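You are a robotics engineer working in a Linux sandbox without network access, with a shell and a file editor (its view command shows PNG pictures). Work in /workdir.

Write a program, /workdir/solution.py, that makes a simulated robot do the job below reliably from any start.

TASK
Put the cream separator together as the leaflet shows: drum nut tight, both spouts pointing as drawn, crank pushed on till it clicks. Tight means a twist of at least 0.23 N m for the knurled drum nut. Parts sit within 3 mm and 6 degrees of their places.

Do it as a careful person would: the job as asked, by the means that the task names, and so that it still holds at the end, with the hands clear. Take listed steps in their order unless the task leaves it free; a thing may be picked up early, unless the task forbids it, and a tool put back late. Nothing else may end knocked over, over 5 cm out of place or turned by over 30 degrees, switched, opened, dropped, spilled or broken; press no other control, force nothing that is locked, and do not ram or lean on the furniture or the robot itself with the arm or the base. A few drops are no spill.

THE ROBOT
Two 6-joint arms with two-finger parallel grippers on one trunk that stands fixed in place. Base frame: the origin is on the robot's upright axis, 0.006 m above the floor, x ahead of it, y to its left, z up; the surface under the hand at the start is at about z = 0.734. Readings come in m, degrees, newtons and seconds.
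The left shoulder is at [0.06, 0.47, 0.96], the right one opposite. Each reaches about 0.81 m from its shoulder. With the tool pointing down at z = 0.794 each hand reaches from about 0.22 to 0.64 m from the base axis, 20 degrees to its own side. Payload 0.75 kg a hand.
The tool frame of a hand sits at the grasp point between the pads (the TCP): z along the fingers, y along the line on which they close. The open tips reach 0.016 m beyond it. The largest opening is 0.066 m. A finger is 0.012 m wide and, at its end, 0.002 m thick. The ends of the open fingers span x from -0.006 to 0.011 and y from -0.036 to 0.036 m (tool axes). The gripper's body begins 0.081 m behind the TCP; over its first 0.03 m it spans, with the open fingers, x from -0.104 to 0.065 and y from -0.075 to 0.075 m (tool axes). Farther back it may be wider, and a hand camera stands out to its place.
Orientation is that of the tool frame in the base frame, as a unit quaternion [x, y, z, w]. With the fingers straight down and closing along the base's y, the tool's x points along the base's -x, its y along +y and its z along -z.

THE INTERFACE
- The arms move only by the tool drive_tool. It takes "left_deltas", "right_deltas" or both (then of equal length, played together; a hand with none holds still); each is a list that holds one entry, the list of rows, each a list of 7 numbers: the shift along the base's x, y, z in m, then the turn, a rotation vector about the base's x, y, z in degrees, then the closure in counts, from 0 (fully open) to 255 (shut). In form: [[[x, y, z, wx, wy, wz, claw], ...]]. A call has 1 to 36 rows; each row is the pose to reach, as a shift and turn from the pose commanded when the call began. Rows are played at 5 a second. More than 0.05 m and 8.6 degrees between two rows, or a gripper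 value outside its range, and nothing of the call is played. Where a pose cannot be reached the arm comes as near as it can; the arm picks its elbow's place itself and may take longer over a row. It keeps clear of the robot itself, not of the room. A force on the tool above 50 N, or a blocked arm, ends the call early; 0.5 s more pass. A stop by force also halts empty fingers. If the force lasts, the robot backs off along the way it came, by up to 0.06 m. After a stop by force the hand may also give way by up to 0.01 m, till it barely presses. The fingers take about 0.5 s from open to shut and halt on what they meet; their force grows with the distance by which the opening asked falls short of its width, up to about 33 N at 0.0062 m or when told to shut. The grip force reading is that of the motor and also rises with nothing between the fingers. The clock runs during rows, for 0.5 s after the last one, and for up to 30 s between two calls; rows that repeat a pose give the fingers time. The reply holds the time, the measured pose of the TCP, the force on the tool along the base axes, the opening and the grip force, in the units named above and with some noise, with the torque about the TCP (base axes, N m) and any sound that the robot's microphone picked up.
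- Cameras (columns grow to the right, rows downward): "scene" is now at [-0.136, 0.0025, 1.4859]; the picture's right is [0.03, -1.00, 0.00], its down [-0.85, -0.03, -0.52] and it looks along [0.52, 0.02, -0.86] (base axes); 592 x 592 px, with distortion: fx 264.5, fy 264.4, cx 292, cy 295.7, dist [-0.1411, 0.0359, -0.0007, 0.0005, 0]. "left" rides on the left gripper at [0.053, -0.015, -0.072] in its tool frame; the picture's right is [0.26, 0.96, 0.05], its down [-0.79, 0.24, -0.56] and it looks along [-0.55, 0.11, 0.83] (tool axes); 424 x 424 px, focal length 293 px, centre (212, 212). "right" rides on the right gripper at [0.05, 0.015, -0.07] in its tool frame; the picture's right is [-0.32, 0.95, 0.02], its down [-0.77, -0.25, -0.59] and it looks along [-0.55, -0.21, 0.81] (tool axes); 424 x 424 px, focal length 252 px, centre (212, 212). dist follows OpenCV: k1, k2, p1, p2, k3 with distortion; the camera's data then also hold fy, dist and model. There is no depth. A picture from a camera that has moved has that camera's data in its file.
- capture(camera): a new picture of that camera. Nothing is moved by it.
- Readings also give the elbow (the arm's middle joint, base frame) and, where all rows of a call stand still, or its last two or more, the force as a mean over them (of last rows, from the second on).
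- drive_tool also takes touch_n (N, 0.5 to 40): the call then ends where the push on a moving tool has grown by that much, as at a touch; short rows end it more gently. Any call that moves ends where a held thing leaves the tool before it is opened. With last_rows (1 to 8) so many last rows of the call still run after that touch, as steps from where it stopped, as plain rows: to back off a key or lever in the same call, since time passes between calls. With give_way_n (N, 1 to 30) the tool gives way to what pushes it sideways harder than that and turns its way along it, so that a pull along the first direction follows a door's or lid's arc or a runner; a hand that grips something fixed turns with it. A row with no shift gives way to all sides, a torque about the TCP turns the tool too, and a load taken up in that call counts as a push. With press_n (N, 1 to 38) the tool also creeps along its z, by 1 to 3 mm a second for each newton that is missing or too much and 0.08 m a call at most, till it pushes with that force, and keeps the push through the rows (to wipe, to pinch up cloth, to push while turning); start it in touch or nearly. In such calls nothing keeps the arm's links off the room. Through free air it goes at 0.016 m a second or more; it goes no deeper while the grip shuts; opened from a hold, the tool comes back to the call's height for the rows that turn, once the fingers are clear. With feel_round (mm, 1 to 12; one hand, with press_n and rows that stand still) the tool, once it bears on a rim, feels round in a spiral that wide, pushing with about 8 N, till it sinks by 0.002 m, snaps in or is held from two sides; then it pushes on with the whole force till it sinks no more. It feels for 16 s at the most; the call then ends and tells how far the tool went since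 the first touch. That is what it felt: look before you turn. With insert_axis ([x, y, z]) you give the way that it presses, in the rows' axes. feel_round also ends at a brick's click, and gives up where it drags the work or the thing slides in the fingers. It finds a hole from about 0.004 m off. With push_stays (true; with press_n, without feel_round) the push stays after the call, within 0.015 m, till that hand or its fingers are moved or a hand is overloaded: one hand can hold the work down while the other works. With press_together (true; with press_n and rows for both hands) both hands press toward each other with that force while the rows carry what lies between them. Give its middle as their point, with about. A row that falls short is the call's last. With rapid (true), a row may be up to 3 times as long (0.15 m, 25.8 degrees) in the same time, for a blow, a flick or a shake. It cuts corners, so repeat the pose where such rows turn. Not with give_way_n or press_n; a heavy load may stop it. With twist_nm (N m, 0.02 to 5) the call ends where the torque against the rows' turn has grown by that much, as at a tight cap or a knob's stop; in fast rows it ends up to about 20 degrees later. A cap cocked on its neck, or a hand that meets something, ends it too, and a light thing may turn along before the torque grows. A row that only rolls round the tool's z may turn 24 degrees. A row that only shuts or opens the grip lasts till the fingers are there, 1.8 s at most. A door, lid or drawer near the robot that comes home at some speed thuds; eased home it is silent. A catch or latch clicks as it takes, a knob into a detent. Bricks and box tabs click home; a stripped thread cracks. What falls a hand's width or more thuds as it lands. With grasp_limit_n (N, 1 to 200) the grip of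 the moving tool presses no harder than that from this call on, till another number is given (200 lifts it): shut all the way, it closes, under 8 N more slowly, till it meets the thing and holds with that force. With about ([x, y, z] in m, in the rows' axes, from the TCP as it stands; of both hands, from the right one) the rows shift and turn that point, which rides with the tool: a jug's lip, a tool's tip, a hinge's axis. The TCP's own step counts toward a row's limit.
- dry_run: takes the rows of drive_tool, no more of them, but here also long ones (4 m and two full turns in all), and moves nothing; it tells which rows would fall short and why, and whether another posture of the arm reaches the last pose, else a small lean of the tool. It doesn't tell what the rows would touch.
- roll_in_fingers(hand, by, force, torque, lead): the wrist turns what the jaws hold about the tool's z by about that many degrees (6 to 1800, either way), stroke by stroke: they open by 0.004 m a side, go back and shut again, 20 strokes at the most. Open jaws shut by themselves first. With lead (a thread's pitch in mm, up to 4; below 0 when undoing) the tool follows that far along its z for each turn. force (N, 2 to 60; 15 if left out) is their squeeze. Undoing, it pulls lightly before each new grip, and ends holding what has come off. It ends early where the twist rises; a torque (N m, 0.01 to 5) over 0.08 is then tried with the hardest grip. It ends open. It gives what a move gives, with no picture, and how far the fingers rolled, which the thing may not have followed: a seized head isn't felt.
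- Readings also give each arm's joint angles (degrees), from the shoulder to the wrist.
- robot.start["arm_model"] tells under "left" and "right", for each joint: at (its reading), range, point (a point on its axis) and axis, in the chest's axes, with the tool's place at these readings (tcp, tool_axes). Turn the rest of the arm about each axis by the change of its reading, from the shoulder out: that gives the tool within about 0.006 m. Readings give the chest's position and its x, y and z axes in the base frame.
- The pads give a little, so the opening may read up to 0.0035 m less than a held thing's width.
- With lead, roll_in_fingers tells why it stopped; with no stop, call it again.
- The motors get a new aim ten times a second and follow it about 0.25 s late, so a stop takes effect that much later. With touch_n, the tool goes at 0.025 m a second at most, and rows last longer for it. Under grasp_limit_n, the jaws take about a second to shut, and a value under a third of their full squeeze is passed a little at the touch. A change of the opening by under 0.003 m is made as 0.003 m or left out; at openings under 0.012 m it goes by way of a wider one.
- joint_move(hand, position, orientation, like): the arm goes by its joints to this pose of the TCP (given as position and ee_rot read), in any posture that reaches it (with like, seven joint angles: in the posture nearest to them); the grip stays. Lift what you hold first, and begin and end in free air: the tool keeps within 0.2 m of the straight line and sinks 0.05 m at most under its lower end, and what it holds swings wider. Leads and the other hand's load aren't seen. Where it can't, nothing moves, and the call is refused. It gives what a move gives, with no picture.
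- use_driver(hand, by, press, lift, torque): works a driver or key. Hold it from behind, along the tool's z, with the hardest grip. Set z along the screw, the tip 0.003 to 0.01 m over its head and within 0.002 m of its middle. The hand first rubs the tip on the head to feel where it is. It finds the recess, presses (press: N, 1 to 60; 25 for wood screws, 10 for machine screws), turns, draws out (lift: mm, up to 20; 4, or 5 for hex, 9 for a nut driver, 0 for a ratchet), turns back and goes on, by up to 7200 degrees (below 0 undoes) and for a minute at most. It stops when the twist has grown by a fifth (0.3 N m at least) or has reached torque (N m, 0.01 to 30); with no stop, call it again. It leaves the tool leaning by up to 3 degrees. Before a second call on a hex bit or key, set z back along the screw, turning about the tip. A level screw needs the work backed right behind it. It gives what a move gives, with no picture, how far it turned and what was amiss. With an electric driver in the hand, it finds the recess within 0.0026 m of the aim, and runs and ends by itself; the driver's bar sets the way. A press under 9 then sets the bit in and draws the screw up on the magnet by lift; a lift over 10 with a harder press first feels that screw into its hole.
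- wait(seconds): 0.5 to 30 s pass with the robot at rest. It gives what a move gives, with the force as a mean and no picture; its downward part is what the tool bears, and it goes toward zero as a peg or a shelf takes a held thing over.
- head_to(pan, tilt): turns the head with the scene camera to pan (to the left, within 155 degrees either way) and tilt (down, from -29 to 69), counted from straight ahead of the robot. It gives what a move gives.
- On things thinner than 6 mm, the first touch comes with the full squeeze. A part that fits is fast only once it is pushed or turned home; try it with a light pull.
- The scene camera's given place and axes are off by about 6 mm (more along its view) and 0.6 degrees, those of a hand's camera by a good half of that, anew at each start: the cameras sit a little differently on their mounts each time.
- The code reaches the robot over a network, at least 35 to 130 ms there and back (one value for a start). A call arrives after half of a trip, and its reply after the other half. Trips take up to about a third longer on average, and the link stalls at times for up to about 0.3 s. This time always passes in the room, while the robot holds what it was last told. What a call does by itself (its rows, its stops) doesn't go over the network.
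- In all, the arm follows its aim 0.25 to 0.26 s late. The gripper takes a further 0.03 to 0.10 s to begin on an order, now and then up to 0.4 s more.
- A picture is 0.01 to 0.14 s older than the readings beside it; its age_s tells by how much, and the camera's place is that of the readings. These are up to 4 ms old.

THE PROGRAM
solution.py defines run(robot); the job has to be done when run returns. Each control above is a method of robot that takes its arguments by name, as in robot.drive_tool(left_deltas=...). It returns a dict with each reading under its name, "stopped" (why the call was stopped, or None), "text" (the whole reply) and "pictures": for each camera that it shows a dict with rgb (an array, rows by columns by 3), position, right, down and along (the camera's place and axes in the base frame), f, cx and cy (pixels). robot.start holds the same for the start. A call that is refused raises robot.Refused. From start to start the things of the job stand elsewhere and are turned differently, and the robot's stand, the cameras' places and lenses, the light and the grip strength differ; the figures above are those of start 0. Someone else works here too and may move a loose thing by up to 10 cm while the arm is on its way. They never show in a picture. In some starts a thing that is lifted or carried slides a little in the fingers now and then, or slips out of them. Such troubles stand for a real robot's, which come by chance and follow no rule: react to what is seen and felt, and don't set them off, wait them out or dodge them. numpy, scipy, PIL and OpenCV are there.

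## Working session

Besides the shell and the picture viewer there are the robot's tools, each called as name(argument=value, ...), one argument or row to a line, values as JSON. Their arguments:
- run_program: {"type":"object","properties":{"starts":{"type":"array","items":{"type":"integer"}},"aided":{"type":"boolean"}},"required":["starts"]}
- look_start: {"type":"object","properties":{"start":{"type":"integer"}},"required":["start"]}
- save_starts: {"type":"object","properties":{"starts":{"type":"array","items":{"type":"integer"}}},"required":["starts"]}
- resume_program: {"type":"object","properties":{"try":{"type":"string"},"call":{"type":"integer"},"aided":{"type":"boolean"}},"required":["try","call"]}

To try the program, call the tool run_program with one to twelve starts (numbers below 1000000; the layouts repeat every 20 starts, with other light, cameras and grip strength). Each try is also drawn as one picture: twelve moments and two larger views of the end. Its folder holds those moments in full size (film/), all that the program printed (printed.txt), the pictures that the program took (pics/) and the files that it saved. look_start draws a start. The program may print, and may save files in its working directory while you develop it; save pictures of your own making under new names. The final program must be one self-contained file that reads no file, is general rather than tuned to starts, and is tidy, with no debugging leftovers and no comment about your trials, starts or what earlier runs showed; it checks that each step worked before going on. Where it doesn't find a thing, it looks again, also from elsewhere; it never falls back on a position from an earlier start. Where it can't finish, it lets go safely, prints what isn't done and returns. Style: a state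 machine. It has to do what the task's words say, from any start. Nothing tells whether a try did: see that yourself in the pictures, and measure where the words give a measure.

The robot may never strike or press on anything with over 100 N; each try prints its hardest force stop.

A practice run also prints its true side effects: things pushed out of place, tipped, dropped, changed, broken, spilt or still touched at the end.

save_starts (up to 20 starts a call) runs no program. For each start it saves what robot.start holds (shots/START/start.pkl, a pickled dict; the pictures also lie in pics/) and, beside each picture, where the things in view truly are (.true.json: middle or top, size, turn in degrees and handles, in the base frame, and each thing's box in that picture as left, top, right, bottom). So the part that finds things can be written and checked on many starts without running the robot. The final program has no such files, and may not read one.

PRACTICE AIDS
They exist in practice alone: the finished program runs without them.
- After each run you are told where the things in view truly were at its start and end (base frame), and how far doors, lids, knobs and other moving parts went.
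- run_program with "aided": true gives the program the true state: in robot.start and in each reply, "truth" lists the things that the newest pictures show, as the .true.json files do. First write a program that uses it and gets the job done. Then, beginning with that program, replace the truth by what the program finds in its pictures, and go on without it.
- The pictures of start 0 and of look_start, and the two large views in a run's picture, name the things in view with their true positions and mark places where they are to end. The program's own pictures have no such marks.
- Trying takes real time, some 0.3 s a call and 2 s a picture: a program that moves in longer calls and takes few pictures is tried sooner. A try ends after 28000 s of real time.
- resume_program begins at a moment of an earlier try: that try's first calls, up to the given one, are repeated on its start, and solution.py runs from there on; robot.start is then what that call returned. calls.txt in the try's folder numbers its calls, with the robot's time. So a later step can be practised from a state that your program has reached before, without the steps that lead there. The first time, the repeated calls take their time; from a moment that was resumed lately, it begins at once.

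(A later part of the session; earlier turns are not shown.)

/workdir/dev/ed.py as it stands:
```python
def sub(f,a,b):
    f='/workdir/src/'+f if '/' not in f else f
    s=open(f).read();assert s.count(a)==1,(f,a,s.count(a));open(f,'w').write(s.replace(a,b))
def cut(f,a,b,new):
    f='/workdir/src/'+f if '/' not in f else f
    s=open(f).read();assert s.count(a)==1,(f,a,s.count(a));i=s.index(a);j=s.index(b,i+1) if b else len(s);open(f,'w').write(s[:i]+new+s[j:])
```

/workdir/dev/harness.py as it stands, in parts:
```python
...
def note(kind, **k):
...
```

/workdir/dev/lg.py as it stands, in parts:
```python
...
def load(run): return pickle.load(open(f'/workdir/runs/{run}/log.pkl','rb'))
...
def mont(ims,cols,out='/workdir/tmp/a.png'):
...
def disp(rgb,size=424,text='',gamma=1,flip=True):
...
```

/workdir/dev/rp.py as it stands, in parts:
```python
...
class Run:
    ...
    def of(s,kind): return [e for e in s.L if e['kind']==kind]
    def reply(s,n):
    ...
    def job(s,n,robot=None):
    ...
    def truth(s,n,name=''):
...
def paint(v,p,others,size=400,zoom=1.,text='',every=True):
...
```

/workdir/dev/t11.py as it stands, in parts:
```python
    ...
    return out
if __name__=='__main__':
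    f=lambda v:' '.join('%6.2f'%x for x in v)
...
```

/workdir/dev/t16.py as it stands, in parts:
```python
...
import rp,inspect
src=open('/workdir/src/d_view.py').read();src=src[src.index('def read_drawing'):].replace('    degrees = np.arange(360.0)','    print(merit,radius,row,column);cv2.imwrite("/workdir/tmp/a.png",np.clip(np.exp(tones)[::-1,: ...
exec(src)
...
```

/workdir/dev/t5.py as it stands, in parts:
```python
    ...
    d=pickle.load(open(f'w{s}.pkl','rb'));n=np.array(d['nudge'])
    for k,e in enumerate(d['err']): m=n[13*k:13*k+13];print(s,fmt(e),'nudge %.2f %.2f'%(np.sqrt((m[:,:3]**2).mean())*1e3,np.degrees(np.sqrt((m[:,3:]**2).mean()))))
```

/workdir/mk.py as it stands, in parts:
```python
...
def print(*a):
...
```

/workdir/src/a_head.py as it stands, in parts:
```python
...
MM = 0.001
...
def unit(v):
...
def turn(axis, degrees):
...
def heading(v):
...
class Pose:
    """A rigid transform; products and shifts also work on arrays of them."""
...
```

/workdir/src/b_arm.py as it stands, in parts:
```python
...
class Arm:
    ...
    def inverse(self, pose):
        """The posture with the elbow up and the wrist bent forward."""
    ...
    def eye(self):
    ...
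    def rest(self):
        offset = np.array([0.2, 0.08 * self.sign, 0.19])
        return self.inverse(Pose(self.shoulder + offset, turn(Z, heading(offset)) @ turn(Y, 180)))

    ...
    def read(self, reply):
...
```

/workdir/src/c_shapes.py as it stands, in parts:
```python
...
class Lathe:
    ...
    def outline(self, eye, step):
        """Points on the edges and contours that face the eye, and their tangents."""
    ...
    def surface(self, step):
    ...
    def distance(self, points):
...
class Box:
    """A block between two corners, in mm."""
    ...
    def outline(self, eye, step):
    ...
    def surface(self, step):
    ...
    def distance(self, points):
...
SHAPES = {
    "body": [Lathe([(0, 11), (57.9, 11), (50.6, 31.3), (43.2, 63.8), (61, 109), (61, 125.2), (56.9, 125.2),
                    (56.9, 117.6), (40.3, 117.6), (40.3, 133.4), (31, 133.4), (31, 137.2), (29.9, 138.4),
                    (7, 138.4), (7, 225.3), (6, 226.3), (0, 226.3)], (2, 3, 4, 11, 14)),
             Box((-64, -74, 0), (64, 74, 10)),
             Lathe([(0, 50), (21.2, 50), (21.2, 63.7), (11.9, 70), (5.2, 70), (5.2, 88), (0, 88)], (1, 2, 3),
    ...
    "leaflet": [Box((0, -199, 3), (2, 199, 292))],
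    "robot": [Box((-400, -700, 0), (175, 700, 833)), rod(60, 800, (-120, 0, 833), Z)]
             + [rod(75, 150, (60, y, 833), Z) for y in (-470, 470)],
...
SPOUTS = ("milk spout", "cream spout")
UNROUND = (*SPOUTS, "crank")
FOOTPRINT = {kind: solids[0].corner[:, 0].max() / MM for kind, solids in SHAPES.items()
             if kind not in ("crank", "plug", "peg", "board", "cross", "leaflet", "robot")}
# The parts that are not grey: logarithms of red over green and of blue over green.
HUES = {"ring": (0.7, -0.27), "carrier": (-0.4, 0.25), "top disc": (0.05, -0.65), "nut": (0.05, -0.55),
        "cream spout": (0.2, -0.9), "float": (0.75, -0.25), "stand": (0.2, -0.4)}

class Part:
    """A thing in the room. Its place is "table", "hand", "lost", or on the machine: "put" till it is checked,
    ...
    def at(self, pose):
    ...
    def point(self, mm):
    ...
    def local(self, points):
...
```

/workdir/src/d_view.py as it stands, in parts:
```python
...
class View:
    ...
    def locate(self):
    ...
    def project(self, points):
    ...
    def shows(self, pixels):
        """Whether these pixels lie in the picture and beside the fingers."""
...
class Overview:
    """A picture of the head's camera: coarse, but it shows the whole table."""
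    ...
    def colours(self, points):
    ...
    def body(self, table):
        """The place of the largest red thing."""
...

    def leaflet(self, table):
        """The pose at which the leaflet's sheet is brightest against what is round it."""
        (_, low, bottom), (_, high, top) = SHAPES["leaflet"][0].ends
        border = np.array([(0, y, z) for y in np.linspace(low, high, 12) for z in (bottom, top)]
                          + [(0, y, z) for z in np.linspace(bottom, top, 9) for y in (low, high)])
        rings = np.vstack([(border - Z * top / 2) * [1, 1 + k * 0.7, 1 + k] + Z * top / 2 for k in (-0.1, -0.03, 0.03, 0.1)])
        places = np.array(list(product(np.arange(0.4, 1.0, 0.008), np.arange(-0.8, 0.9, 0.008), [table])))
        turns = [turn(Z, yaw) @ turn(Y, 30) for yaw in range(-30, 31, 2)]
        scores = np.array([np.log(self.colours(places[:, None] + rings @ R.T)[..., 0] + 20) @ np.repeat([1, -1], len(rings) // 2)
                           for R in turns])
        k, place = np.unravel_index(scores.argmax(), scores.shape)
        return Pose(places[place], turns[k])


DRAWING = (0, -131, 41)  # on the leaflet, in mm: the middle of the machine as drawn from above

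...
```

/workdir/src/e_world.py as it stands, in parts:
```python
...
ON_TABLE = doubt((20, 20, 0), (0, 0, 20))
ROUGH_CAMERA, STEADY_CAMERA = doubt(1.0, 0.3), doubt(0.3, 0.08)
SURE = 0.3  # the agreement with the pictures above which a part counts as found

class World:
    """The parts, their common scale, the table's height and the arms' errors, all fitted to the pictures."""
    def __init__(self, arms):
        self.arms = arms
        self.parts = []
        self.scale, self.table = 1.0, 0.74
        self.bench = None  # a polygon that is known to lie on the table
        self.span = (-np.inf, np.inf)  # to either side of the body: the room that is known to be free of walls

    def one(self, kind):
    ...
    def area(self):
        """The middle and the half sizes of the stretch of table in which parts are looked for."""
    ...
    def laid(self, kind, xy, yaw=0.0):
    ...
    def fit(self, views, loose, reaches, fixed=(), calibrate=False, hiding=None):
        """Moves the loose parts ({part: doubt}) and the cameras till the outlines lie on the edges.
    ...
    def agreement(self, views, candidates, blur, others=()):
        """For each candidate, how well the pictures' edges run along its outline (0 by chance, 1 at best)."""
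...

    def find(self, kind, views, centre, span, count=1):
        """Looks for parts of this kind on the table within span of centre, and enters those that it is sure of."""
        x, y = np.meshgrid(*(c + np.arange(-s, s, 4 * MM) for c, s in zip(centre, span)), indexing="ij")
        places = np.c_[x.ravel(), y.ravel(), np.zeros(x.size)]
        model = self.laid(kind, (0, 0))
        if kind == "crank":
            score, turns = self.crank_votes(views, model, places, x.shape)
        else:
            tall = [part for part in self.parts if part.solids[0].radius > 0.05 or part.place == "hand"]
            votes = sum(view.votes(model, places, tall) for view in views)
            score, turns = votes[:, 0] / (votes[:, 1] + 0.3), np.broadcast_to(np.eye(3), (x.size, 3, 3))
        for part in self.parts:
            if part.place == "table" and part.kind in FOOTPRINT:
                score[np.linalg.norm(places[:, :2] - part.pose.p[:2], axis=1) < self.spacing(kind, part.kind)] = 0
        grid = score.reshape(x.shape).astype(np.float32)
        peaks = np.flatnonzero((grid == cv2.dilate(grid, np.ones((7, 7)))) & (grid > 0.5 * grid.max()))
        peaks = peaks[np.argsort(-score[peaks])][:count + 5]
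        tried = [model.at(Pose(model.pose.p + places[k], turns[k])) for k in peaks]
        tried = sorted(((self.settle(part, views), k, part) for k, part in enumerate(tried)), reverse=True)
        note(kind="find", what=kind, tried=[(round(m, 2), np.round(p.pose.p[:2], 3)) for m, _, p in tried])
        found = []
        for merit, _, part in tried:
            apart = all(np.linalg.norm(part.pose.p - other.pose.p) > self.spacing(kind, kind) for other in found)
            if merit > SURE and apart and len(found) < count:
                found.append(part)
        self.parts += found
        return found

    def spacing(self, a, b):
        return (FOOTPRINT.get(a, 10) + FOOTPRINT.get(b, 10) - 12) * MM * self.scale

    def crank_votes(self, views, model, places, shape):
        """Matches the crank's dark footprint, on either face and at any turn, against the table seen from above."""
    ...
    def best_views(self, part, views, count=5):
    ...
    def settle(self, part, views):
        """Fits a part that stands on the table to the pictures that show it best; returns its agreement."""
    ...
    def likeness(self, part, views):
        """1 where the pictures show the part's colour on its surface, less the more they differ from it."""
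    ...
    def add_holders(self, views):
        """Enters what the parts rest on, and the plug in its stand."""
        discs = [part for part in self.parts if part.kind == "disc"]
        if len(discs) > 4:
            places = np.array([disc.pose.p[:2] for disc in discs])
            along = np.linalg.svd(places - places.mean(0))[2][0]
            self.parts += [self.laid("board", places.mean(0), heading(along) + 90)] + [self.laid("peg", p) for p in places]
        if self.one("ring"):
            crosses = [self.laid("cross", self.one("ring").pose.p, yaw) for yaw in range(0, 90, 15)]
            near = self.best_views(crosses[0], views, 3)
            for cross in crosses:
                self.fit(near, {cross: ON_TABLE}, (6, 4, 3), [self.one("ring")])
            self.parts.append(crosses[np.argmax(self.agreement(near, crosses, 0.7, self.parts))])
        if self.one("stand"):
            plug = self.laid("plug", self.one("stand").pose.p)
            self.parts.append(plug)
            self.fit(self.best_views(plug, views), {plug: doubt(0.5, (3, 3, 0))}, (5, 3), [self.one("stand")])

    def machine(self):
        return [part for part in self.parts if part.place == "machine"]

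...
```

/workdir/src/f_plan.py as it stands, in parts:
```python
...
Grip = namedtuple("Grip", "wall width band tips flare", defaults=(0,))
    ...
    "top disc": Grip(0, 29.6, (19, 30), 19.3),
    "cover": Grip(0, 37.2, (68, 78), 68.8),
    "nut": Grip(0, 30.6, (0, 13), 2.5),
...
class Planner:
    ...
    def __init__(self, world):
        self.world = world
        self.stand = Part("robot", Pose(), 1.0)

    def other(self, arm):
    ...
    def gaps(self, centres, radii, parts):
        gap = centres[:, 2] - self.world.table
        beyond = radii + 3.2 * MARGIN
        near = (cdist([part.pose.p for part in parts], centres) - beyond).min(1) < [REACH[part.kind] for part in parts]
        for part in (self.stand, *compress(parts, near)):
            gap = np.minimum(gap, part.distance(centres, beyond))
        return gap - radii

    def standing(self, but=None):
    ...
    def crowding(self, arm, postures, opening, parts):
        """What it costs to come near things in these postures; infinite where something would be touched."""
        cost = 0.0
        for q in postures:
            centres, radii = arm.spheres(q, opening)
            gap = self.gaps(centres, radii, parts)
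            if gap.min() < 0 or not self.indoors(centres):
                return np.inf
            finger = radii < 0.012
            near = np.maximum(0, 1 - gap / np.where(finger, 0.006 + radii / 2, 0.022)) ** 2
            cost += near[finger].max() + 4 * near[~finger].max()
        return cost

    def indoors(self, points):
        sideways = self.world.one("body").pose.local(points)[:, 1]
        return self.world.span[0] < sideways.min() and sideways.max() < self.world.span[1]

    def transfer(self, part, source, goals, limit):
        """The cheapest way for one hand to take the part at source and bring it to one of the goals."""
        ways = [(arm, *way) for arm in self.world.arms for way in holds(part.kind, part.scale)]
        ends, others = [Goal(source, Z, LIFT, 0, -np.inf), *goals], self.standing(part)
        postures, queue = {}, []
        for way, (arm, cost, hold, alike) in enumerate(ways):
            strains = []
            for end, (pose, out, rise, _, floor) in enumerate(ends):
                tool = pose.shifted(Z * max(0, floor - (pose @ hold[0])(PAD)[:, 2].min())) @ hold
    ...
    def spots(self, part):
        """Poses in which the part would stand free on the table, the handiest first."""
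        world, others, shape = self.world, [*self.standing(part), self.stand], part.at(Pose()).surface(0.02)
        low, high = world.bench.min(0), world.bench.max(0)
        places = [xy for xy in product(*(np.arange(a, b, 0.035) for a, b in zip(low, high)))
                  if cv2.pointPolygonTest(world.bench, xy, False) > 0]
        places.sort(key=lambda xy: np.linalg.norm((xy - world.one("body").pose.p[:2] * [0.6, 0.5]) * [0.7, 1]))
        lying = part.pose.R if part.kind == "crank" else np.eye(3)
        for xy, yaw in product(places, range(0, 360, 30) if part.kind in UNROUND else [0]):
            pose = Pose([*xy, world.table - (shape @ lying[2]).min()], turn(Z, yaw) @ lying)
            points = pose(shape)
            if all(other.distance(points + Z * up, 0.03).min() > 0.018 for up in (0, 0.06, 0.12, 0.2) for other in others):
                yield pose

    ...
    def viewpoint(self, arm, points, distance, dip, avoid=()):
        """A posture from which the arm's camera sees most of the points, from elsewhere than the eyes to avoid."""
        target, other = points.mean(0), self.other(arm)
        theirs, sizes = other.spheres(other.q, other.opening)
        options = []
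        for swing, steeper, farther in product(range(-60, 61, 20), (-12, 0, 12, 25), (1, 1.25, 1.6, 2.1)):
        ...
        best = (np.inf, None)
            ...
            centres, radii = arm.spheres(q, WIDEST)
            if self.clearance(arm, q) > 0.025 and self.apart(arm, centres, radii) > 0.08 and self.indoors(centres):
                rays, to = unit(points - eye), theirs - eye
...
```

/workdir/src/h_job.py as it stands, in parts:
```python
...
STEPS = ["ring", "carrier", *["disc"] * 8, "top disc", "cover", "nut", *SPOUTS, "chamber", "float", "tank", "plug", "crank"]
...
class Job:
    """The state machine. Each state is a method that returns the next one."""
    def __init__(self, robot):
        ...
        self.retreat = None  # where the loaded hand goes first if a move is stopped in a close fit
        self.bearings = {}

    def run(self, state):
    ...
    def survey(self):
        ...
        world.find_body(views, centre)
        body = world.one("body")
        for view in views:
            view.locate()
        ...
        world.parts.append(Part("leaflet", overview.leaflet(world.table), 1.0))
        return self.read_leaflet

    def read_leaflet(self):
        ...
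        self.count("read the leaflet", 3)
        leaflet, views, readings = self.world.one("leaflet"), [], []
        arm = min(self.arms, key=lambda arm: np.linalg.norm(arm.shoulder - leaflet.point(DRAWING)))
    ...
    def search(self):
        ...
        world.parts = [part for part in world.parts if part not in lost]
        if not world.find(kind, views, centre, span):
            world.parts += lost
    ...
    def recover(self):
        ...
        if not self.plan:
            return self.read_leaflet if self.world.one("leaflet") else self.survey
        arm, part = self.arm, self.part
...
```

```bash
cd /workdir/dev && cat > e27.py <<'E'
from ed import *
sub('f_plan.py','"cover": Grip(0, 37.2,','"cover": Grip(0, 41,')
sub('b_arm.py','''        offset = np.array([0.2, 0.08 * self.sign, 0.19])
        return self.inverse(Pose(self.shoulder + offset, turn(Z, heading(offset)) @ turn(Y, 180)))''','''        return self.inverse(Pose(self.shoulder + [0.2, 0, 0.19], turn(Y, 180)))''')
sub('c_shapes.py','''    "robot": [Box(''','''    "table": [Box((-275, -650, -30), (455, 650, 0))],
    "walls": [Box((-900, 675, -750), (520, 875, 1500)), Box((480, -1200, -750), (680, 875, 1500)),
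              Box((50, -1200, -750), (520, -675, 1500))],
    "robot": [Box(''')
sub('c_shapes.py','''FOOTPRINT = {kind: solids[0].corner[:, 0].max() / MM for kind, solids in SHAPES.items()
             if kind not in ("crank", "plug", "peg", "board", "cross", "leaflet", "robot")}''','''FOOTPRINT = {kind: solids[0].corner[:, 0].max() / MM for kind, solids in SHAPES.items()
             if isinstance(solids[0], Lathe) and kind not in ("peg", "stand")}''')
sub('c_shapes.py',''', "float": (0.75, -0.25), "stand": (0.2, -0.4)}''',''', "float": (0.75, -0.25)}''')
cut('d_view.py','    def leaflet(self, table):','DRAWING =','''    def rectangle(self, corners, maps, places, likeness):
        """Of the linear maps and places of a rectangle, those with the most likeness just inside its edges
        and the least just outside."""
        ends = np.roll(corners, -1, axis=0)
        edges = np.linspace(corners, ends, 14)[1:-1]
        rings = np.vstack([edges + unit(np.roll(ends - corners, 1, axis=0)) * out * MM for out in (-14, -5, 5, 14)]).reshape(-1, 3)
        scores = np.array([likeness(self.colours(places[:, None] + rings @ M.T)) @ np.repeat([1, -1], len(rings) // 2) for M in maps])
        k, place = np.unravel_index(scores.argmax(), scores.shape)
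        return maps[k], places[place]

    def table(self, body):
        """The pose of the table to whose middle the body is bolted."""
        def hue(colours):
            return np.log(colours + 10) @ np.float32([[1, 0, 0], [-1, -1, 0.25], [0, 1, 0]])

        (near, right, _), (far, left, _) = SHAPES["table"][0].ends
        usual = np.median(hue(self.colours(body(np.moveaxis(np.mgrid[near:far:30j, right:left:30j, 0:1], 0, -1)[:, :, 0]))), axis=(0, 1))
        R, place = self.rectangle(np.array([(near, right, 0), (far, right, 0), (far, left, 0), (near, left, 0)]),
                                  [body.R @ turn(Z, yaw) for yaw in np.arange(-8, 8, 0.5)],
                                  body(list(product(*[np.arange(-0.08, 0.08, 0.004)] * 2, [0]))),
                                  lambda colours: -np.minimum(np.linalg.norm(hue(colours) - usual, axis=-1), 0.35))
        return Pose(place, R)

    def leaflet(self, table):
        """The leaflet on the table: a sheet that is brighter than what is round it."""
        (_, right, bottom), (_, left, top) = SHAPES["leaflet"][0].ends
        M, place = self.rectangle(np.array([(0, right, bottom), (0, right, top), (0, left, top), (0, left, bottom)]),
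                                  [table.R @ turn(Z, yaw) @ turn(Y, 30) * scale
                                   for yaw, scale in product(range(-10, 11, 2), np.arange(0.88, 1.2, 0.03))],
                                  table(list(product(np.arange(0.05, 0.42, 0.008), np.arange(-0.5, 0.5, 0.008), [0]))),
                                  lambda colours: np.log(colours[..., 0] + 20))
        scale = np.linalg.norm(M[0])
        return Part("leaflet", Pose(place, M / scale), scale)


''')
sub('e_world.py','''        self.bench = None  # a polygon that is known to lie on the table
        self.span = (-np.inf, np.inf)  # to either side of the body: the room that is known to be free of walls
''','''        self.room = [Part("robot", Pose(), 1.0)]  # what else is in the arms' way
        self.bench = None  # the table's top
''')
cut('e_world.py','    def find(self, kind,','    def spacing(','''    def find(self, kinds, views, centre, span, least=SURE):
        """Looks for parts of these kinds on the table within span of centre, and enters the best matches."""
        wanted, found = Counter(kinds), []
        tried = [(self.settle(part, views), part) for kind in wanted for part in self.candidates(kind, views, centre, span)[:wanted[kind] + 5]]
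        for kind in wanted:
            note(kind="find", what=kind, tried=sorted([(round(m, 2), np.round(p.pose.p[:2], 3)) for m, p in tried if p.kind == kind], key=lambda o: -o[0]))
        for merit, part in sorted(tried, key=lambda option: -option[0]):
            apart = all(np.linalg.norm((part.pose.p - other.pose.p)[:2]) > self.spacing(part.kind, other.kind) for other in found)
            if merit > least and apart and wanted[part.kind]:
                found.append(part)
                wanted[part.kind] -= 1
        self.parts += found
        return found

    def candidates(self, kind, views, centre, span):
        """Parts at the places where the pictures hint at one, the likeliest first."""
        x, y = np.meshgrid(*(c + np.arange(-s, s, 4 * MM) for c, s in zip(centre, span)), indexing="ij")
        places = np.c_[x.ravel(), y.ravel(), np.zeros(x.size)]
        model = self.laid(kind, (0, 0))
        if kind == "crank":
            score, turns = self.crank_votes(views, model, places, x.shape)
        else:
            tall = [part for part in self.parts if part.solids[0].radius > 0.05 or part.place == "hand"]
            votes = sum(view.votes(model, places, tall) for view in views)
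            score, turns = votes[:, 0] / (votes[:, 1] + 0.3), np.broadcast_to(np.eye(3), (x.size, 3, 3))
        score[self.bench.distance(places + Z * self.table) > 0.01] = 0
        for part in self.parts:
            if part.place == "table" and part.kind in FOOTPRINT:
                score[np.linalg.norm(places[:, :2] - part.pose.p[:2], axis=1) < self.spacing(kind, part.kind)] = 0
        grid = score.reshape(x.shape).astype(np.float32)
        peaks = np.flatnonzero((grid == cv2.dilate(grid, np.ones((7, 7)))) & (grid > 0.4 * grid.max()))
        return [model.at(Pose(model.pose.p + places[k], turns[k])) for k in peaks[np.argsort(-score[peaks])]]

''')
cut('e_world.py','''        """Enters what the parts rest on, and the plug''','        discs = [','''        """Enters what the parts rest on."""
''')
cut('e_world.py','        if self.one("stand"):','    def machine(','''        if self.one("plug"):
            self.parts.append(self.laid("stand", self.one("plug").pose.p))

''')
sub('f_plan.py','''        self.stand = Part("robot", Pose(), 1.0)
''','')
sub('f_plan.py','(self.stand, *compress(parts, near))','(*self.world.room, *compress(parts, near))')
sub('f_plan.py',' or not self.indoors(centres):',':')
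sub('f_plan.py',' and self.indoors(centres):',':')
cut('f_plan.py','    def indoors(','    def transfer(','')
cut('f_plan.py','        world, others, shape = self.world, [*self.standing(part), self.stand]','        places.sort(','''        world, shape = self.world, part.at(Pose()).surface(0.02)
        others, (low, high) = self.standing(part) + world.room, world.bench.solids[0].ends[:, :2]
        places = [world.bench.pose([*xy, 0])[:2] for xy in product(*(np.arange(a + 0.08, b - 0.08, 0.035) for a, b in zip(low, high)))]
''')
cut('h_job.py','        body = world.one("body")\n        for view in views:','        return self.read_leaflet','''        world.bench = Part("table", overview.table(world.one("body").pose), 1.0)
        self.leaflet = overview.leaflet(world.bench.pose)
        world.room[1:] = [Part("walls", world.bench.pose, 1.0), self.leaflet]
        for view in views:
            view.locate()
        for kinds, least in ((["tank", *SPOUTS, "chamber", "ring", "float"], 0.5), (STEPS, 0.55), (STEPS, SURE)):
            world.find(Counter(kinds) - Counter(part.kind for part in world.parts), views, *world.area(), least)
            world.fit(views, {part: ON_TABLE for part in world.parts}, (6, 4, 3, 2), calibrate=True)
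            for view in views:
                view.doubt = STEADY_CAMERA
        world.add_holders(views)
''')
sub('h_job.py','leaflet, views, readings = self.world.one("leaflet"), [], []','leaflet, views, readings = self.leaflet, [], []')
sub('h_job.py','if self.world.one("leaflet") else','if self.leaflet else')
sub('h_job.py','        self.bearings = {}\n','        self.leaflet, self.bearings = None, {}\n')
sub('h_job.py','world.find(kind, views, centre, span)','world.find([kind], views, centre, span)')
E
cp -r ../src ../old/src27 && python e27.py && cat > t21.py <<'E'
"""offline survey on recorded runs: t21.py RUN:START ..."""
from rp import *
class Fake:
    Refused=KeyError
    def __init__(s,R):
        s.R=R;s.start=R.of('start')[0]['r'];s.caps=sorted(R.files);s.last=s.start
    def capture(s,camera):
        n=s.caps.pop(0);r=s.R.reply(n);assert camera in r['pictures'];return r
    def __getattr__(s,name):
        def f(**k): return s.R.reply(s.caps[0]-1)
        return f
def survey(name):
    R=Run(name);j=Job(Fake(R));globals()['_JOB']=j;j.survey();return R,j
if __name__=='__main__':
  ims=[]
  for name in sys.argv[1:]:
    import io,contextlib;f=io.StringIO();t0=time.process_time()
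    with contextlib.redirect_stdout(f): R,j=survey(name)
    print(name,'%.0fs'%(time.process_time()-t0),re.sub(r'\[.*?\]|   find |\n','',f.getvalue().replace('\n','|')))
    w=j.world;b=w.one('body');print('   table',b.pose.local(w.bench.pose.p)*1e3,'%.1f'%heading(b.pose.R.T@w.bench.pose.R[:,0]),'leaflet',w.bench.pose.local(j.leaflet.pose.p)*1e3,'%.2f %.2f'%(j.leaflet.scale,w.scale))
    T={(t['name'],round(t['centre'][0],2),round(t['centre'][1],2)):t for n in sorted(R.files)[:27] for t in R.truth(n)}
    print('   off',[(p.kind,round(d*1e3)) for p in w.parts if p.kind in STEPS and p.kind not in UNROUND for d in [min([np.linalg.norm(t['centre'][:2]-p.pose.p[:2]) for t in T.values() if {'disc':'cone','float':'red fl','tank':'tank','ring':'sealing'}.get(p.kind,p.kind) in t['name']],default=9.999)] if d>.003],Counter(STEPS)-Counter(p.kind for p in w.parts))
    o=Overview(R.reply(min(R.files))['pictures']['scene']);x,y=np.mgrid[.6:-.4:-0.005,.9:-.9:-0.005];b=w.bench
    im=o.colours(b.pose(np.dstack([x,y,0*x]))).astype(np.uint8)[...,::-1].copy()
    for v in (.65,-.65): im[::6,int((.9-v)/.005)]=(0,0,255)
    for v in (.455,-.275): im[int((.6-v)/.005),::6]=(0,0,255)
    for p in b.pose.local(j.leaflet.outline(o.pose.p,.02)[0]):
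        e=b.pose.local(o.pose.p);q=e+(p-e)*e[2]/(e[2]-p[2]);cv2.circle(im,(int((.9-q[1])/.005),int((.6-q[0])/.005)),1,(0,255,0))
    cv2.imwrite('/workdir/tmp/ov_%s.png'%name.split(':')[1],im)
E
(python t21.py 027:1 027:2 027:3 027:4 > ../tmp/1.txt 2>&1 & python t21.py 027:6 027:7 027:8 027:9 > ../tmp/2.txt 2>&1; wait); cat ../tmp/1.txt ../tmp/2.txt; python -c "
from lg import *;import glob
mont([cv2.imread(f) for f in sorted(glob.glob('/workdir/tmp/ov_*.png'))],3)"
```

```text
027:1 35s tank 76 28 24 |milk spout 79 35 23 |cream spout 87 1 0 |chamber 74 51 44 |ring 84 21 19 |float 81 13 2 |carrier 83 14 10 |disc 84 74 69 68 63 59 54 51 35 23 |top disc 51 23 17 |cover 46 25 18 |nut 66 27 25 |plug 54 20 16 |crank 71 22 21 |disc 54 51 35 26 8 8 -1 |top disc 51 43 17 |cover 45 24 19 |plug 54 20 17 |
   table [  3.9 -12.2  -3.1] -0.9 leaflet [234. 412.   0.] 1.12 1.02
   off [('ring', 4), ('tank', 9999), ('chamber', 10), ('disc', 7), ('carrier', 4), ('disc', 6), ('disc', 10), ('disc', 7), ('nut', 9999), ('disc', 10), ('disc', 8), ('disc', 7), ('plug', 9999), ('top disc', 12), ('disc', 8), ('cover', 5)] Counter()
027:2 32s tank 76 |milk spout 81 33 0 |cream spout 83 1 0 |chamber 56 33 23 |ring 81 49 48 |float 91 24 21 |carrier 77 2 2 |disc 85 70 68 67 65 64 55 54 33 |top disc 50 35 30 |cover 67 18 16 |nut 81 28 24 |plug 49 13 7 |crank 60 21 19 |disc 55 54 32 |top disc 51 35 28 |plug 49 13 10 |
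   table [-3.9 11.6 -3.2] -0.5 leaflet [250. 404.  -0.] 1.03 0.97
   off [('float', 4), ('ring', 3), ('tank', 9999), ('chamber', 4), ('disc', 4), ('nut', 9999), ('carrier', 4), ('disc', 4), ('disc', 4), ('cover', 4), ('disc', 5), ('disc', 4), ('disc', 5), ('disc', 4), ('disc', 4), ('top disc', 4), ('plug', 9999)] Counter()
027:3 30s tank 82 19 |milk spout 82 36 0 |cream spout 87 9 3 |chamber 73 49 0 |ring 66 17 14 |float 75 13 11 |carrier 79 2 1 |disc 71 63 62 61 39 39 38 36 13 |top disc 79 37 37 |cover 84 8 4 |nut 76 30 26 |plug 44 9 8 |crank 75 23 22 |disc 39 39 37 36 |plug 44 9 5 |
   table [  8.6 -19.6  -3.6] -0.9 leaflet [274. 452.  -0.] 1.03 1.01
   off [('tank', 9999), ('float', 3), ('chamber', 3), ('nut', 9999), ('plug', 9999)] Counter()
027:4 31s tank 77 |milk spout 81 27 22 |cream spout 87 2 1 |chamber 55 49 40 |ring 84 44 40 |float 91 33 32 |carrier 78 1 0 |disc 80 72 67 66 64 51 46 42 40 18 |top disc 61 41 32 |cover 82 5 4 |nut 83 27 26 |plug 14 13 12 |crank 70 6 -2 |disc 50 45 40 20 6 |plug 13 12 12 |
   table [-5.  20.5 -0.7] 2.7 leaflet [226. 404.  -0.] 1.00 0.95
   off [('float', 3), ('ring', 6), ('tank', 9999), ('chamber', 9), ('nut', 9999), ('cover', 5), ('carrier', 5), ('disc', 5), ('disc', 5), ('disc', 5), ('top disc', 8), ('disc', 4), ('disc', 3), ('disc', 4)] Counter({'plug': 1})
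027:6 34s tank 79 |milk spout 78 33 32 |cream spout 85 5 3 |chamber 67 38 25 |ring 74 20 19 |float 90 14 9 |carrier 76 4 1 |disc 78 64 64 56 56 55 54 47 18 11 |top disc 46 46 45 |cover 71 6 5 |nut 78 31 30 |plug 44 13 11 |crank 74 18 10 |disc 55 54 47 19 12 |top disc 47 46 41 |plug 44 11 5 |
   table [  8.  -16.4  -2.3] -2.0 leaflet [194. 388.   0.] 1.03 0.97
   off [('tank', 9999), ('nut', 9999), ('plug', 9999)] Counter()
027:7 32s tank 68 23 |milk spout 84 33 0 |cream spout 84 1 0 |chamber 56 54 19 |ring 85 34 32 |float 83 10 4 |carrier 66 9 8 |disc 80 79 76 74 69 61 60 56 35 12 |top disc 52 37 31 |cover 84 24 18 |nut 81 30 25 |plug 56 18 13 |crank 64 16 13 |top disc 52 21 |
   table [ -4.8 -15.1  -3.6] 1.6 leaflet [226. 428.  -0.] 1.12 0.95
   off [('ring', 4), ('float', 6), ('chamber', 8), ('cover', 5), ('nut', 9999), ('disc', 6), ('disc', 5), ('disc', 6), ('disc', 6), ('disc', 8), ('disc', 6), ('disc', 8), ('plug', 9999), ('disc', 6), ('top disc', 9)] Counter()
027:8 31s tank 79 26 |milk spout 86 34 0 |cream spout 86 1 0 |chamber 62 50 43 |ring 83 41 37 |float 90 39 21 |carrier 78 3 2 |disc 85 73 64 64 57 52 49 48 22 5 |top disc 51 39 32 |cover 73 20 13 |nut 72 20 20 |plug 51 16 10 |crank 64 7 5 |disc 52 49 48 21 4 |top disc 50 33 33 |plug 51 17 9 |
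   table [11.7 -4.8 -2.2] 0.1 leaflet [250. 372.   0.] 1.00 1.04
   off [('tank', 9999), ('chamber', 6), ('disc', 4), ('disc', 3), ('nut', 9999), ('disc', 5), ('disc', 5), ('disc', 4), ('disc', 5), ('plug', 9999), ('top disc', 7), ('disc', 5), ('disc', 4)] Counter()
027:9 31s tank 77 25 |milk spout 81 33 25 |cream spout 87 2 1 |chamber 69 47 28 |ring 80 46 45 |float 68 40 17 |carrier 76 4 3 |disc 74 69 66 65 60 55 53 53 43 -13 |top disc 88 35 34 |cover 70 20 17 |nut 79 47 27 |plug 44 15 10 |crank 64 20 18 |disc 55 54 53 -12 |plug 44 12 11 |
   table [-0.9 19.9 -2. ] 0.0 leaflet [202. 372.   0.] 1.06 0.94
   off [('tank', 9999), ('chamber', 4), ('float', 3), ('nut', 9999), ('disc', 3), ('disc', 3), ('disc', 3), ('disc', 3), ('plug', 9999)] Counter()
```

View /workdir/tmp/a.png

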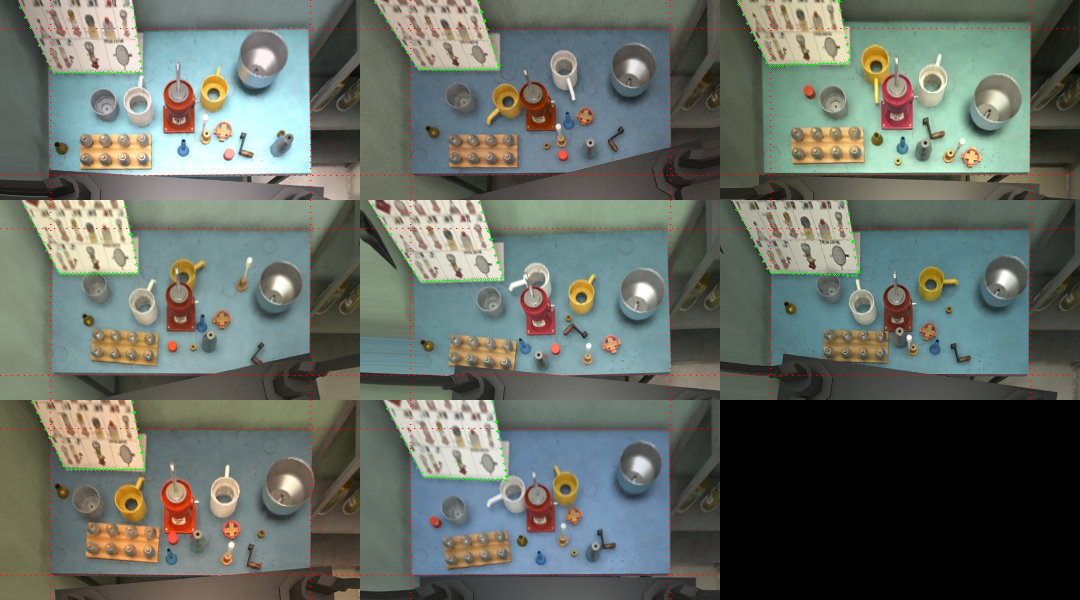

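```bash
cd /workdir/dev && cat > t22.py <<'E'
from t21 import *
import rp,io,contextlib
V=[]
old=World.add_holders
def ah(s,views): V[:]=views;old(s,views)
World.add_holders=ah
ims=[]
for name in sys.argv[2:]:
    with contextlib.redirect_stdout(io.StringIO()): R,j=survey(name)
    w=j.world
    for p in w.parts:
        if p.kind not in STEPS: continue
        vs=w.best_views(p,V);a=w.agreement(vs,[p],.7,w.parts)[0];l=w.likeness(p,vs)
        if a*l<.56:
            print(name,p.kind,'%.2f %.2f'%(a,l),[int(100*w.agreement([v],[p],.7,w.parts)[0]) for v in vs])
            if a*l<.45 or p.kind!='disc': ims+=[paint(v,p,[],200,1.2,name+p.kind) for v in vs[:2]]
pickle.dump(ims,open('/workdir/tmp/%s.pkl'%sys.argv[1],'wb'))
E
(python t22.py 1 027:3 027:1 & python t22.py 2 027:6 027:4; wait); python -c "
from lg import *
mont((pickle.load(open('/workdir/tmp/1.pkl','rb'))+pickle.load(open('/workdir/tmp/2.pkl','rb')))[:40],8)"
```

```text
027:6 disc 0.50 1.00 [36, 34, 37, 41, 56]
027:6 plug 0.53 1.00 [47, 47, 41, 51, 40]
027:6 top disc 0.41 1.00 [34, 32, 32, 24, 53]
027:4 chamber 0.55 1.00 [58, 50, 50, 51, 46]
027:4 disc 0.65 0.83 [74, 63, 41, 45, 38]
027:4 disc 0.59 0.84 [74, 51, 31, 39, 38]
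027:3 plug 0.50 1.00 [43, 49, 44, 34, 38]
027:3 disc 0.68 0.67 [74, 73, 51, 36, 28]
027:3 disc 0.67 0.73 [74, 73, 45, 27, 44]
027:3 disc 0.59 0.80 [77, 50, 33, 41, 35]
027:3 disc 0.64 0.71 [79, 68, 35, 26, 44]
027:1 top disc 0.51 1.00 [75, 45, 39, 28, 24]
027:1 cover 0.76 0.59 [75, 54, 53, 54, 55]
```

View /workdir/tmp/a.png

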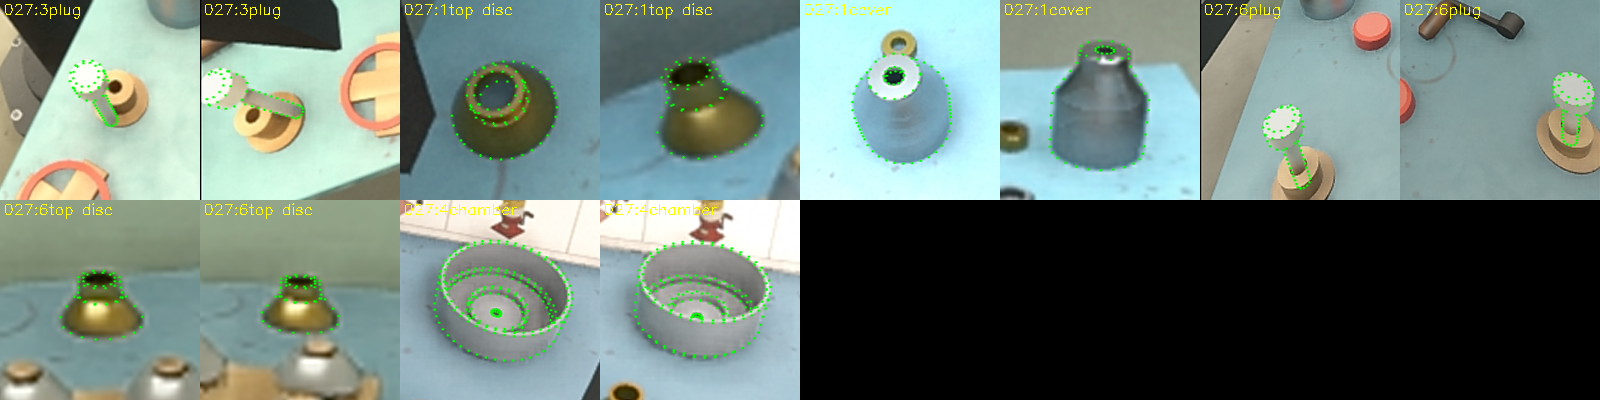

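```bash
cd /workdir/dev && cat > t23.py <<'E'
from rp import *
names=Counter()
ims=[]
for s in (1,2,3,4,6,7,8,9):
    R=Run('027:%d'%s);j=R.job(62);st=j.world.one('stand')
    for n in R.files:
        for t in R.truth(n): names[t['name']]+=1
    vs=[R.view(n,j) for n in sorted(R.files)[1:27]]
    vs=[v for v in vs if v.shows(v.project(st.point([(0,0,0),(0,0,130)]))).all()]
    v=max(vs,key=lambda v:np.linalg.norm(np.diff(v.project(st.point([(0,0,0),(0,0,130)])),axis=0)))
    ims.append(paint(v,j.world.one('plug'),[],200,1,str(s),False))
print(names)
P={0:(228,138),5:(630,326),10:(1005,498),11:(1375,420),12:(207,682),13:(588,664),14:(1012,680),15:(1406,659),16:(210,828),17:(633,825),18:(1033,860),19:(1417,847)}
for s,(c,r) in P.items():
    st=pickle.load(open(f'/workdir/shots/{s}/start.pkl','rb'));o=Overview(st['pictures']['scene']);p=np.array([1-(r%180)*.005,1-(c%400)*.005,.74])
    side=unit(np.cross(p-o.pose.p,Z));u,w=np.mgrid[.17:-.04:200j,-.07:.07:200j]
    ims.append(disp(o.colours(p+u[...,None]*Z+w[...,None]*side).astype(np.uint8),200,str(s),1,False))
mont(ims,7)
E
python t23.py
```

```text
Counter({'cone disc': 6760, 'rubber sealing ring': 845, 'disc carrier': 845, 'brass top disc': 845, 'drum cover': 845, 'white milk spout': 845, 'yellow cream spout': 845, 'float chamber': 845, 'red float': 825, 'milk tank': 20})
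```

View /workdir/tmp/a.png

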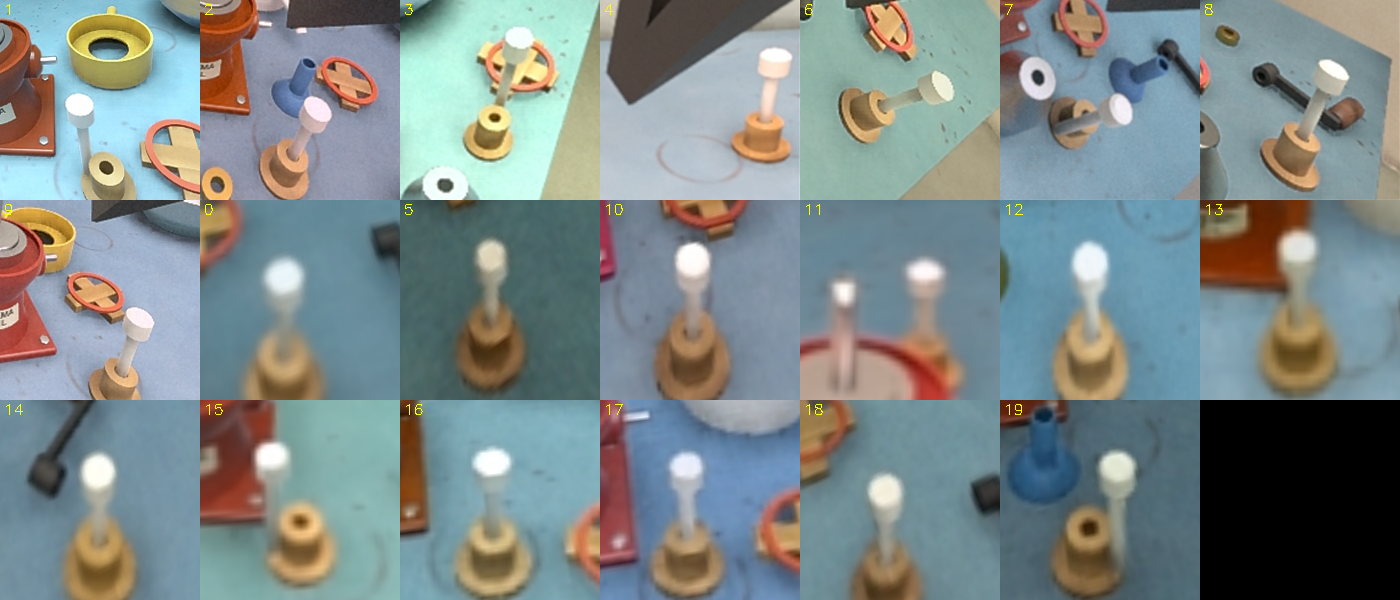

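```bash
cd /workdir/dev && cat > t24.py <<'E'
from t21 import *
import io,contextlib
with contextlib.redirect_stdout(io.StringIO()): R,j=survey('027:4')
w=j.world
vs=[R.view(n,j) for n in sorted(R.files) if 311<n<342]
b=w.one('body');w.parts=[p for p in w.parts if p.kind in('body','board','peg','cross')]
t=time.process_time()
w.find(["tank", *SPOUTS, "chamber"],vs,*w.area())
w.find(['disc']*3+['top disc','cover','nut','float','plug','crank'],vs,*w.area());print(time.process_time()-t)
mont([disp(v.rgb,260) for v in vs],5)
E
python t24.py
```

```text
   find tank 81 22 19 [0.497, -0.549]
   find milk spout 78 11 0 [0.585, 0.074]
   find cream spout 84 4 2 [0.687, -0.143]
   find chamber 62 28 26 [0.745, 0.281]
   find disc 67 63 62 24 14 14 1 0 [0.466, 0.164]
   find top disc 71 28 28 [0.614, 0.364]
   find cover 79 [0.354, -0.194]
   find nut 81 33 31 [0.36, -0.114]
   find float 83 28 25 [0.385, -0.015]
   find plug 43 28 21 [0.606, -0.423]
   find crank 63 12 8 [0.299, -0.438]
8.612032791000004
```

View /workdir/tmp/a.png

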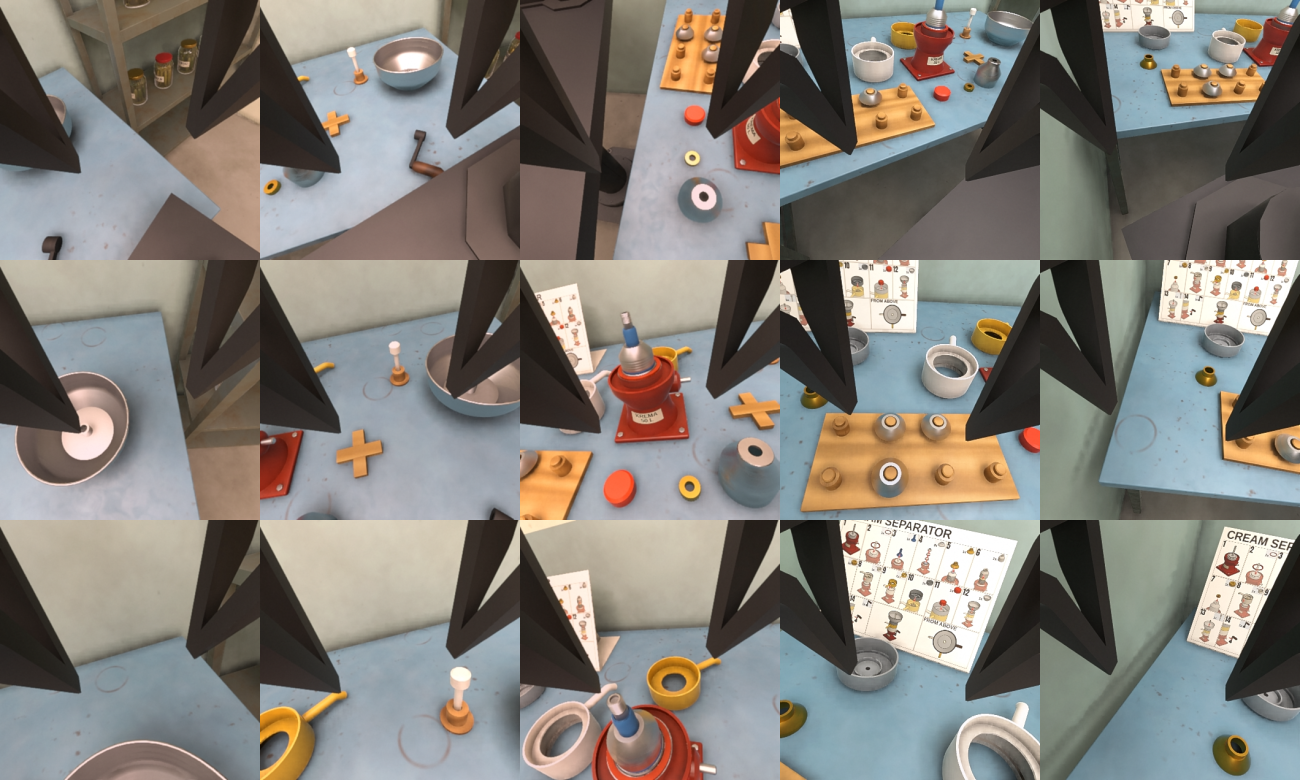

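```bash
cd /workdir && for s in 3 9; do n=$(grep -m1 ENGAGE runs/027_start$s/out.txt | sed 's/\[\([0-9]*\)\].*/\1/'); ./o.sh 027:$s $((n-2)) $((n+9)) m; python - <<E
import sys;sys.path.insert(0,'/workdir/dev')
from rp import *
R=Run('027:$s');j=R.job($n);a=j.arm;b=j.world.one('body')
for n in range($n-2,$n+9):
    if n in R.files or n not in R.calls: continue
    r=R.calls[n]['r'];a.read(r);print(n,b.local(j.part.pose.p)*1e3,r[a.side+'_force'],r[a.side+'_ft_torque'],r['time_s'],r.get('heard'))
E
done
```

```text
[518] miss [-0.9 0.2 -1.7] 0.1deg open 31.6 F [15.4 1. 4.6]
[519] miss [-1. 0.2 0.] 0.1deg open 31.6 F [10.1 1.9 1.7]
[520] miss [-0.8 0.1 -0.1] 0.2deg open 31.6 F [10.3 0.9 4.7]
520 ENGAGE [521] miss [-0.6 0.1 1.2] 0.2deg open 31.6 F [-41. -1.2 -5.6]
[522] miss [2.1 -0.1 3.2] 0.7deg open 30.4 F [-3.2 0.4 10.4]
[523] miss [2.3 -0. 6.1] 0.8deg open 30.4 F [-0.9 0.5 15.1]
track nut [525, 526] merit 71 71 71 71 moved [0.2 2. 0.] [1.2 -0.1 -1.5] on body [0.5 0.3 226.4]
526 LIFT 527 CARRY carry: stopped in row 9 (left hand): the force on the tool passed its limit at 50 N (the readings are from after the stop); the commanded pose is now the measured one
528 RECOVER 529 CARRY 
518 [ -0.5   0.8 227.6] [11.8, -10.0, 4.6] [0.38, 0.44, -0.05] 875.1 None
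519 [ -0.6   0.8 227.6] [8.6, -5.6, 1.7] [0.3, 0.42, -0.02] 876.1 None
520 [ -0.4   0.6 227.5] [8.0, -6.5, 4.7] [0.39, 0.51, -0.01] 877.1 None
521 [ -0.4   0.6 227.5] [-30.3, 27.6, -5.6] [-0.08, -0.2, 0.05] 878.1 None
522 [  1.6  -1.7 226.5] [-2.0, 2.5, 10.4] [0.48, 0.42, -0.11] 879.1 None
523 [  1.8  -1.9 226.4] [-0.3, 1.0, 15.1] [0.58, 0.49, 0.01] 880.1 None
524 [  0.5  -2.3 226.6] [-25.6, 17.3, -2.9] [0.07, 0.04, 0.25] 883.5 None
527 [  0.9  -1.2 226.7] [16.2, -13.4, -3.3] [0.34, 0.32, -0.06] 886.2 None
528 [  0.5  -0.4 227.8] [-14.9, 13.7, -10.5] [-0.27, -0.34, -0.03] 888.9 None
[476] miss [0.1 0.9 -2.9] 0.5deg open 28.4 F [3.1 0.4 5.3]
[477] miss [0.4 0.9 0.] 0.5deg open 28.4 F [1.3 0.7 5.8]
[478] miss [0.6 0.5 -0.6] 0.4deg open 28.6 F [2.6 0.5 5.7]
478 ENGAGE [479] miss [0.4 0.3 -0.4] 0.4deg open 27.9 F [20.9 1.2 1.6]
[480] miss [0.3 0.3 2.5] 0.3deg open 27.9 F [21.3 0.8 3.7]
[481] miss [0.5 0.3 5.3] 0.8deg open 27.9 F [8.1 1.1 16.8]
track nut [483, 484] merit 72 72 73 73 moved [-0.5 1.9 0.6] [1.2 -0.1 -0.4] on body [-0.3 0.4 225.5]
484 LIFT 485 CARRY [486] >> stopped in row 6 (left hand): the held thing left the tool; the commanded pose is now the measured one
carry: stopped in row 6 (left hand): the held thing left the tool; the commanded pose is now the measured one
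486 RECOVER 
476 [  0.6   0.8 236.1] [2.6, -1.7, 5.3] [0.28, 0.24, 0.0] 819.7 None
477 [  0.8   0.6 233.8] [1.4, -0.3, 5.8] [0.28, 0.23, -0.02] 820.7 None
478 [  0.7   0.1 228.9] [2.3, -1.3, 5.7] [0.2, 0.29, -0.02] 821.7 None
479 [  0.5   0.1 225.8] [16.7, -12.6, 1.6] [0.12, 0.29, -0.04] 822.7 None
480 [  0.5   0.  225.8] [16.7, -13.2, 3.7] [0.17, 0.44, -0.03] 823.8 None
481 [  0.8  -0.3 225.6] [6.9, -4.4, 16.8] [0.36, 0.35, 0.04] 824.8 None
482 [  0.5  -0.8 225.6] [-10.9, 6.7, 2.8] [-0.02, -0.11, 0.13] 828.2 None
485 [ -0.3   0.7 226.7] [-13.1, 12.7, -20.9] [-0.44, -0.22, -0.07] 831.9 None
486 [ -1.5   0.1 282.9] [-2.7, 1.9, -2.7] [-0.1, -0.24, -0.01] 834.2 None
```

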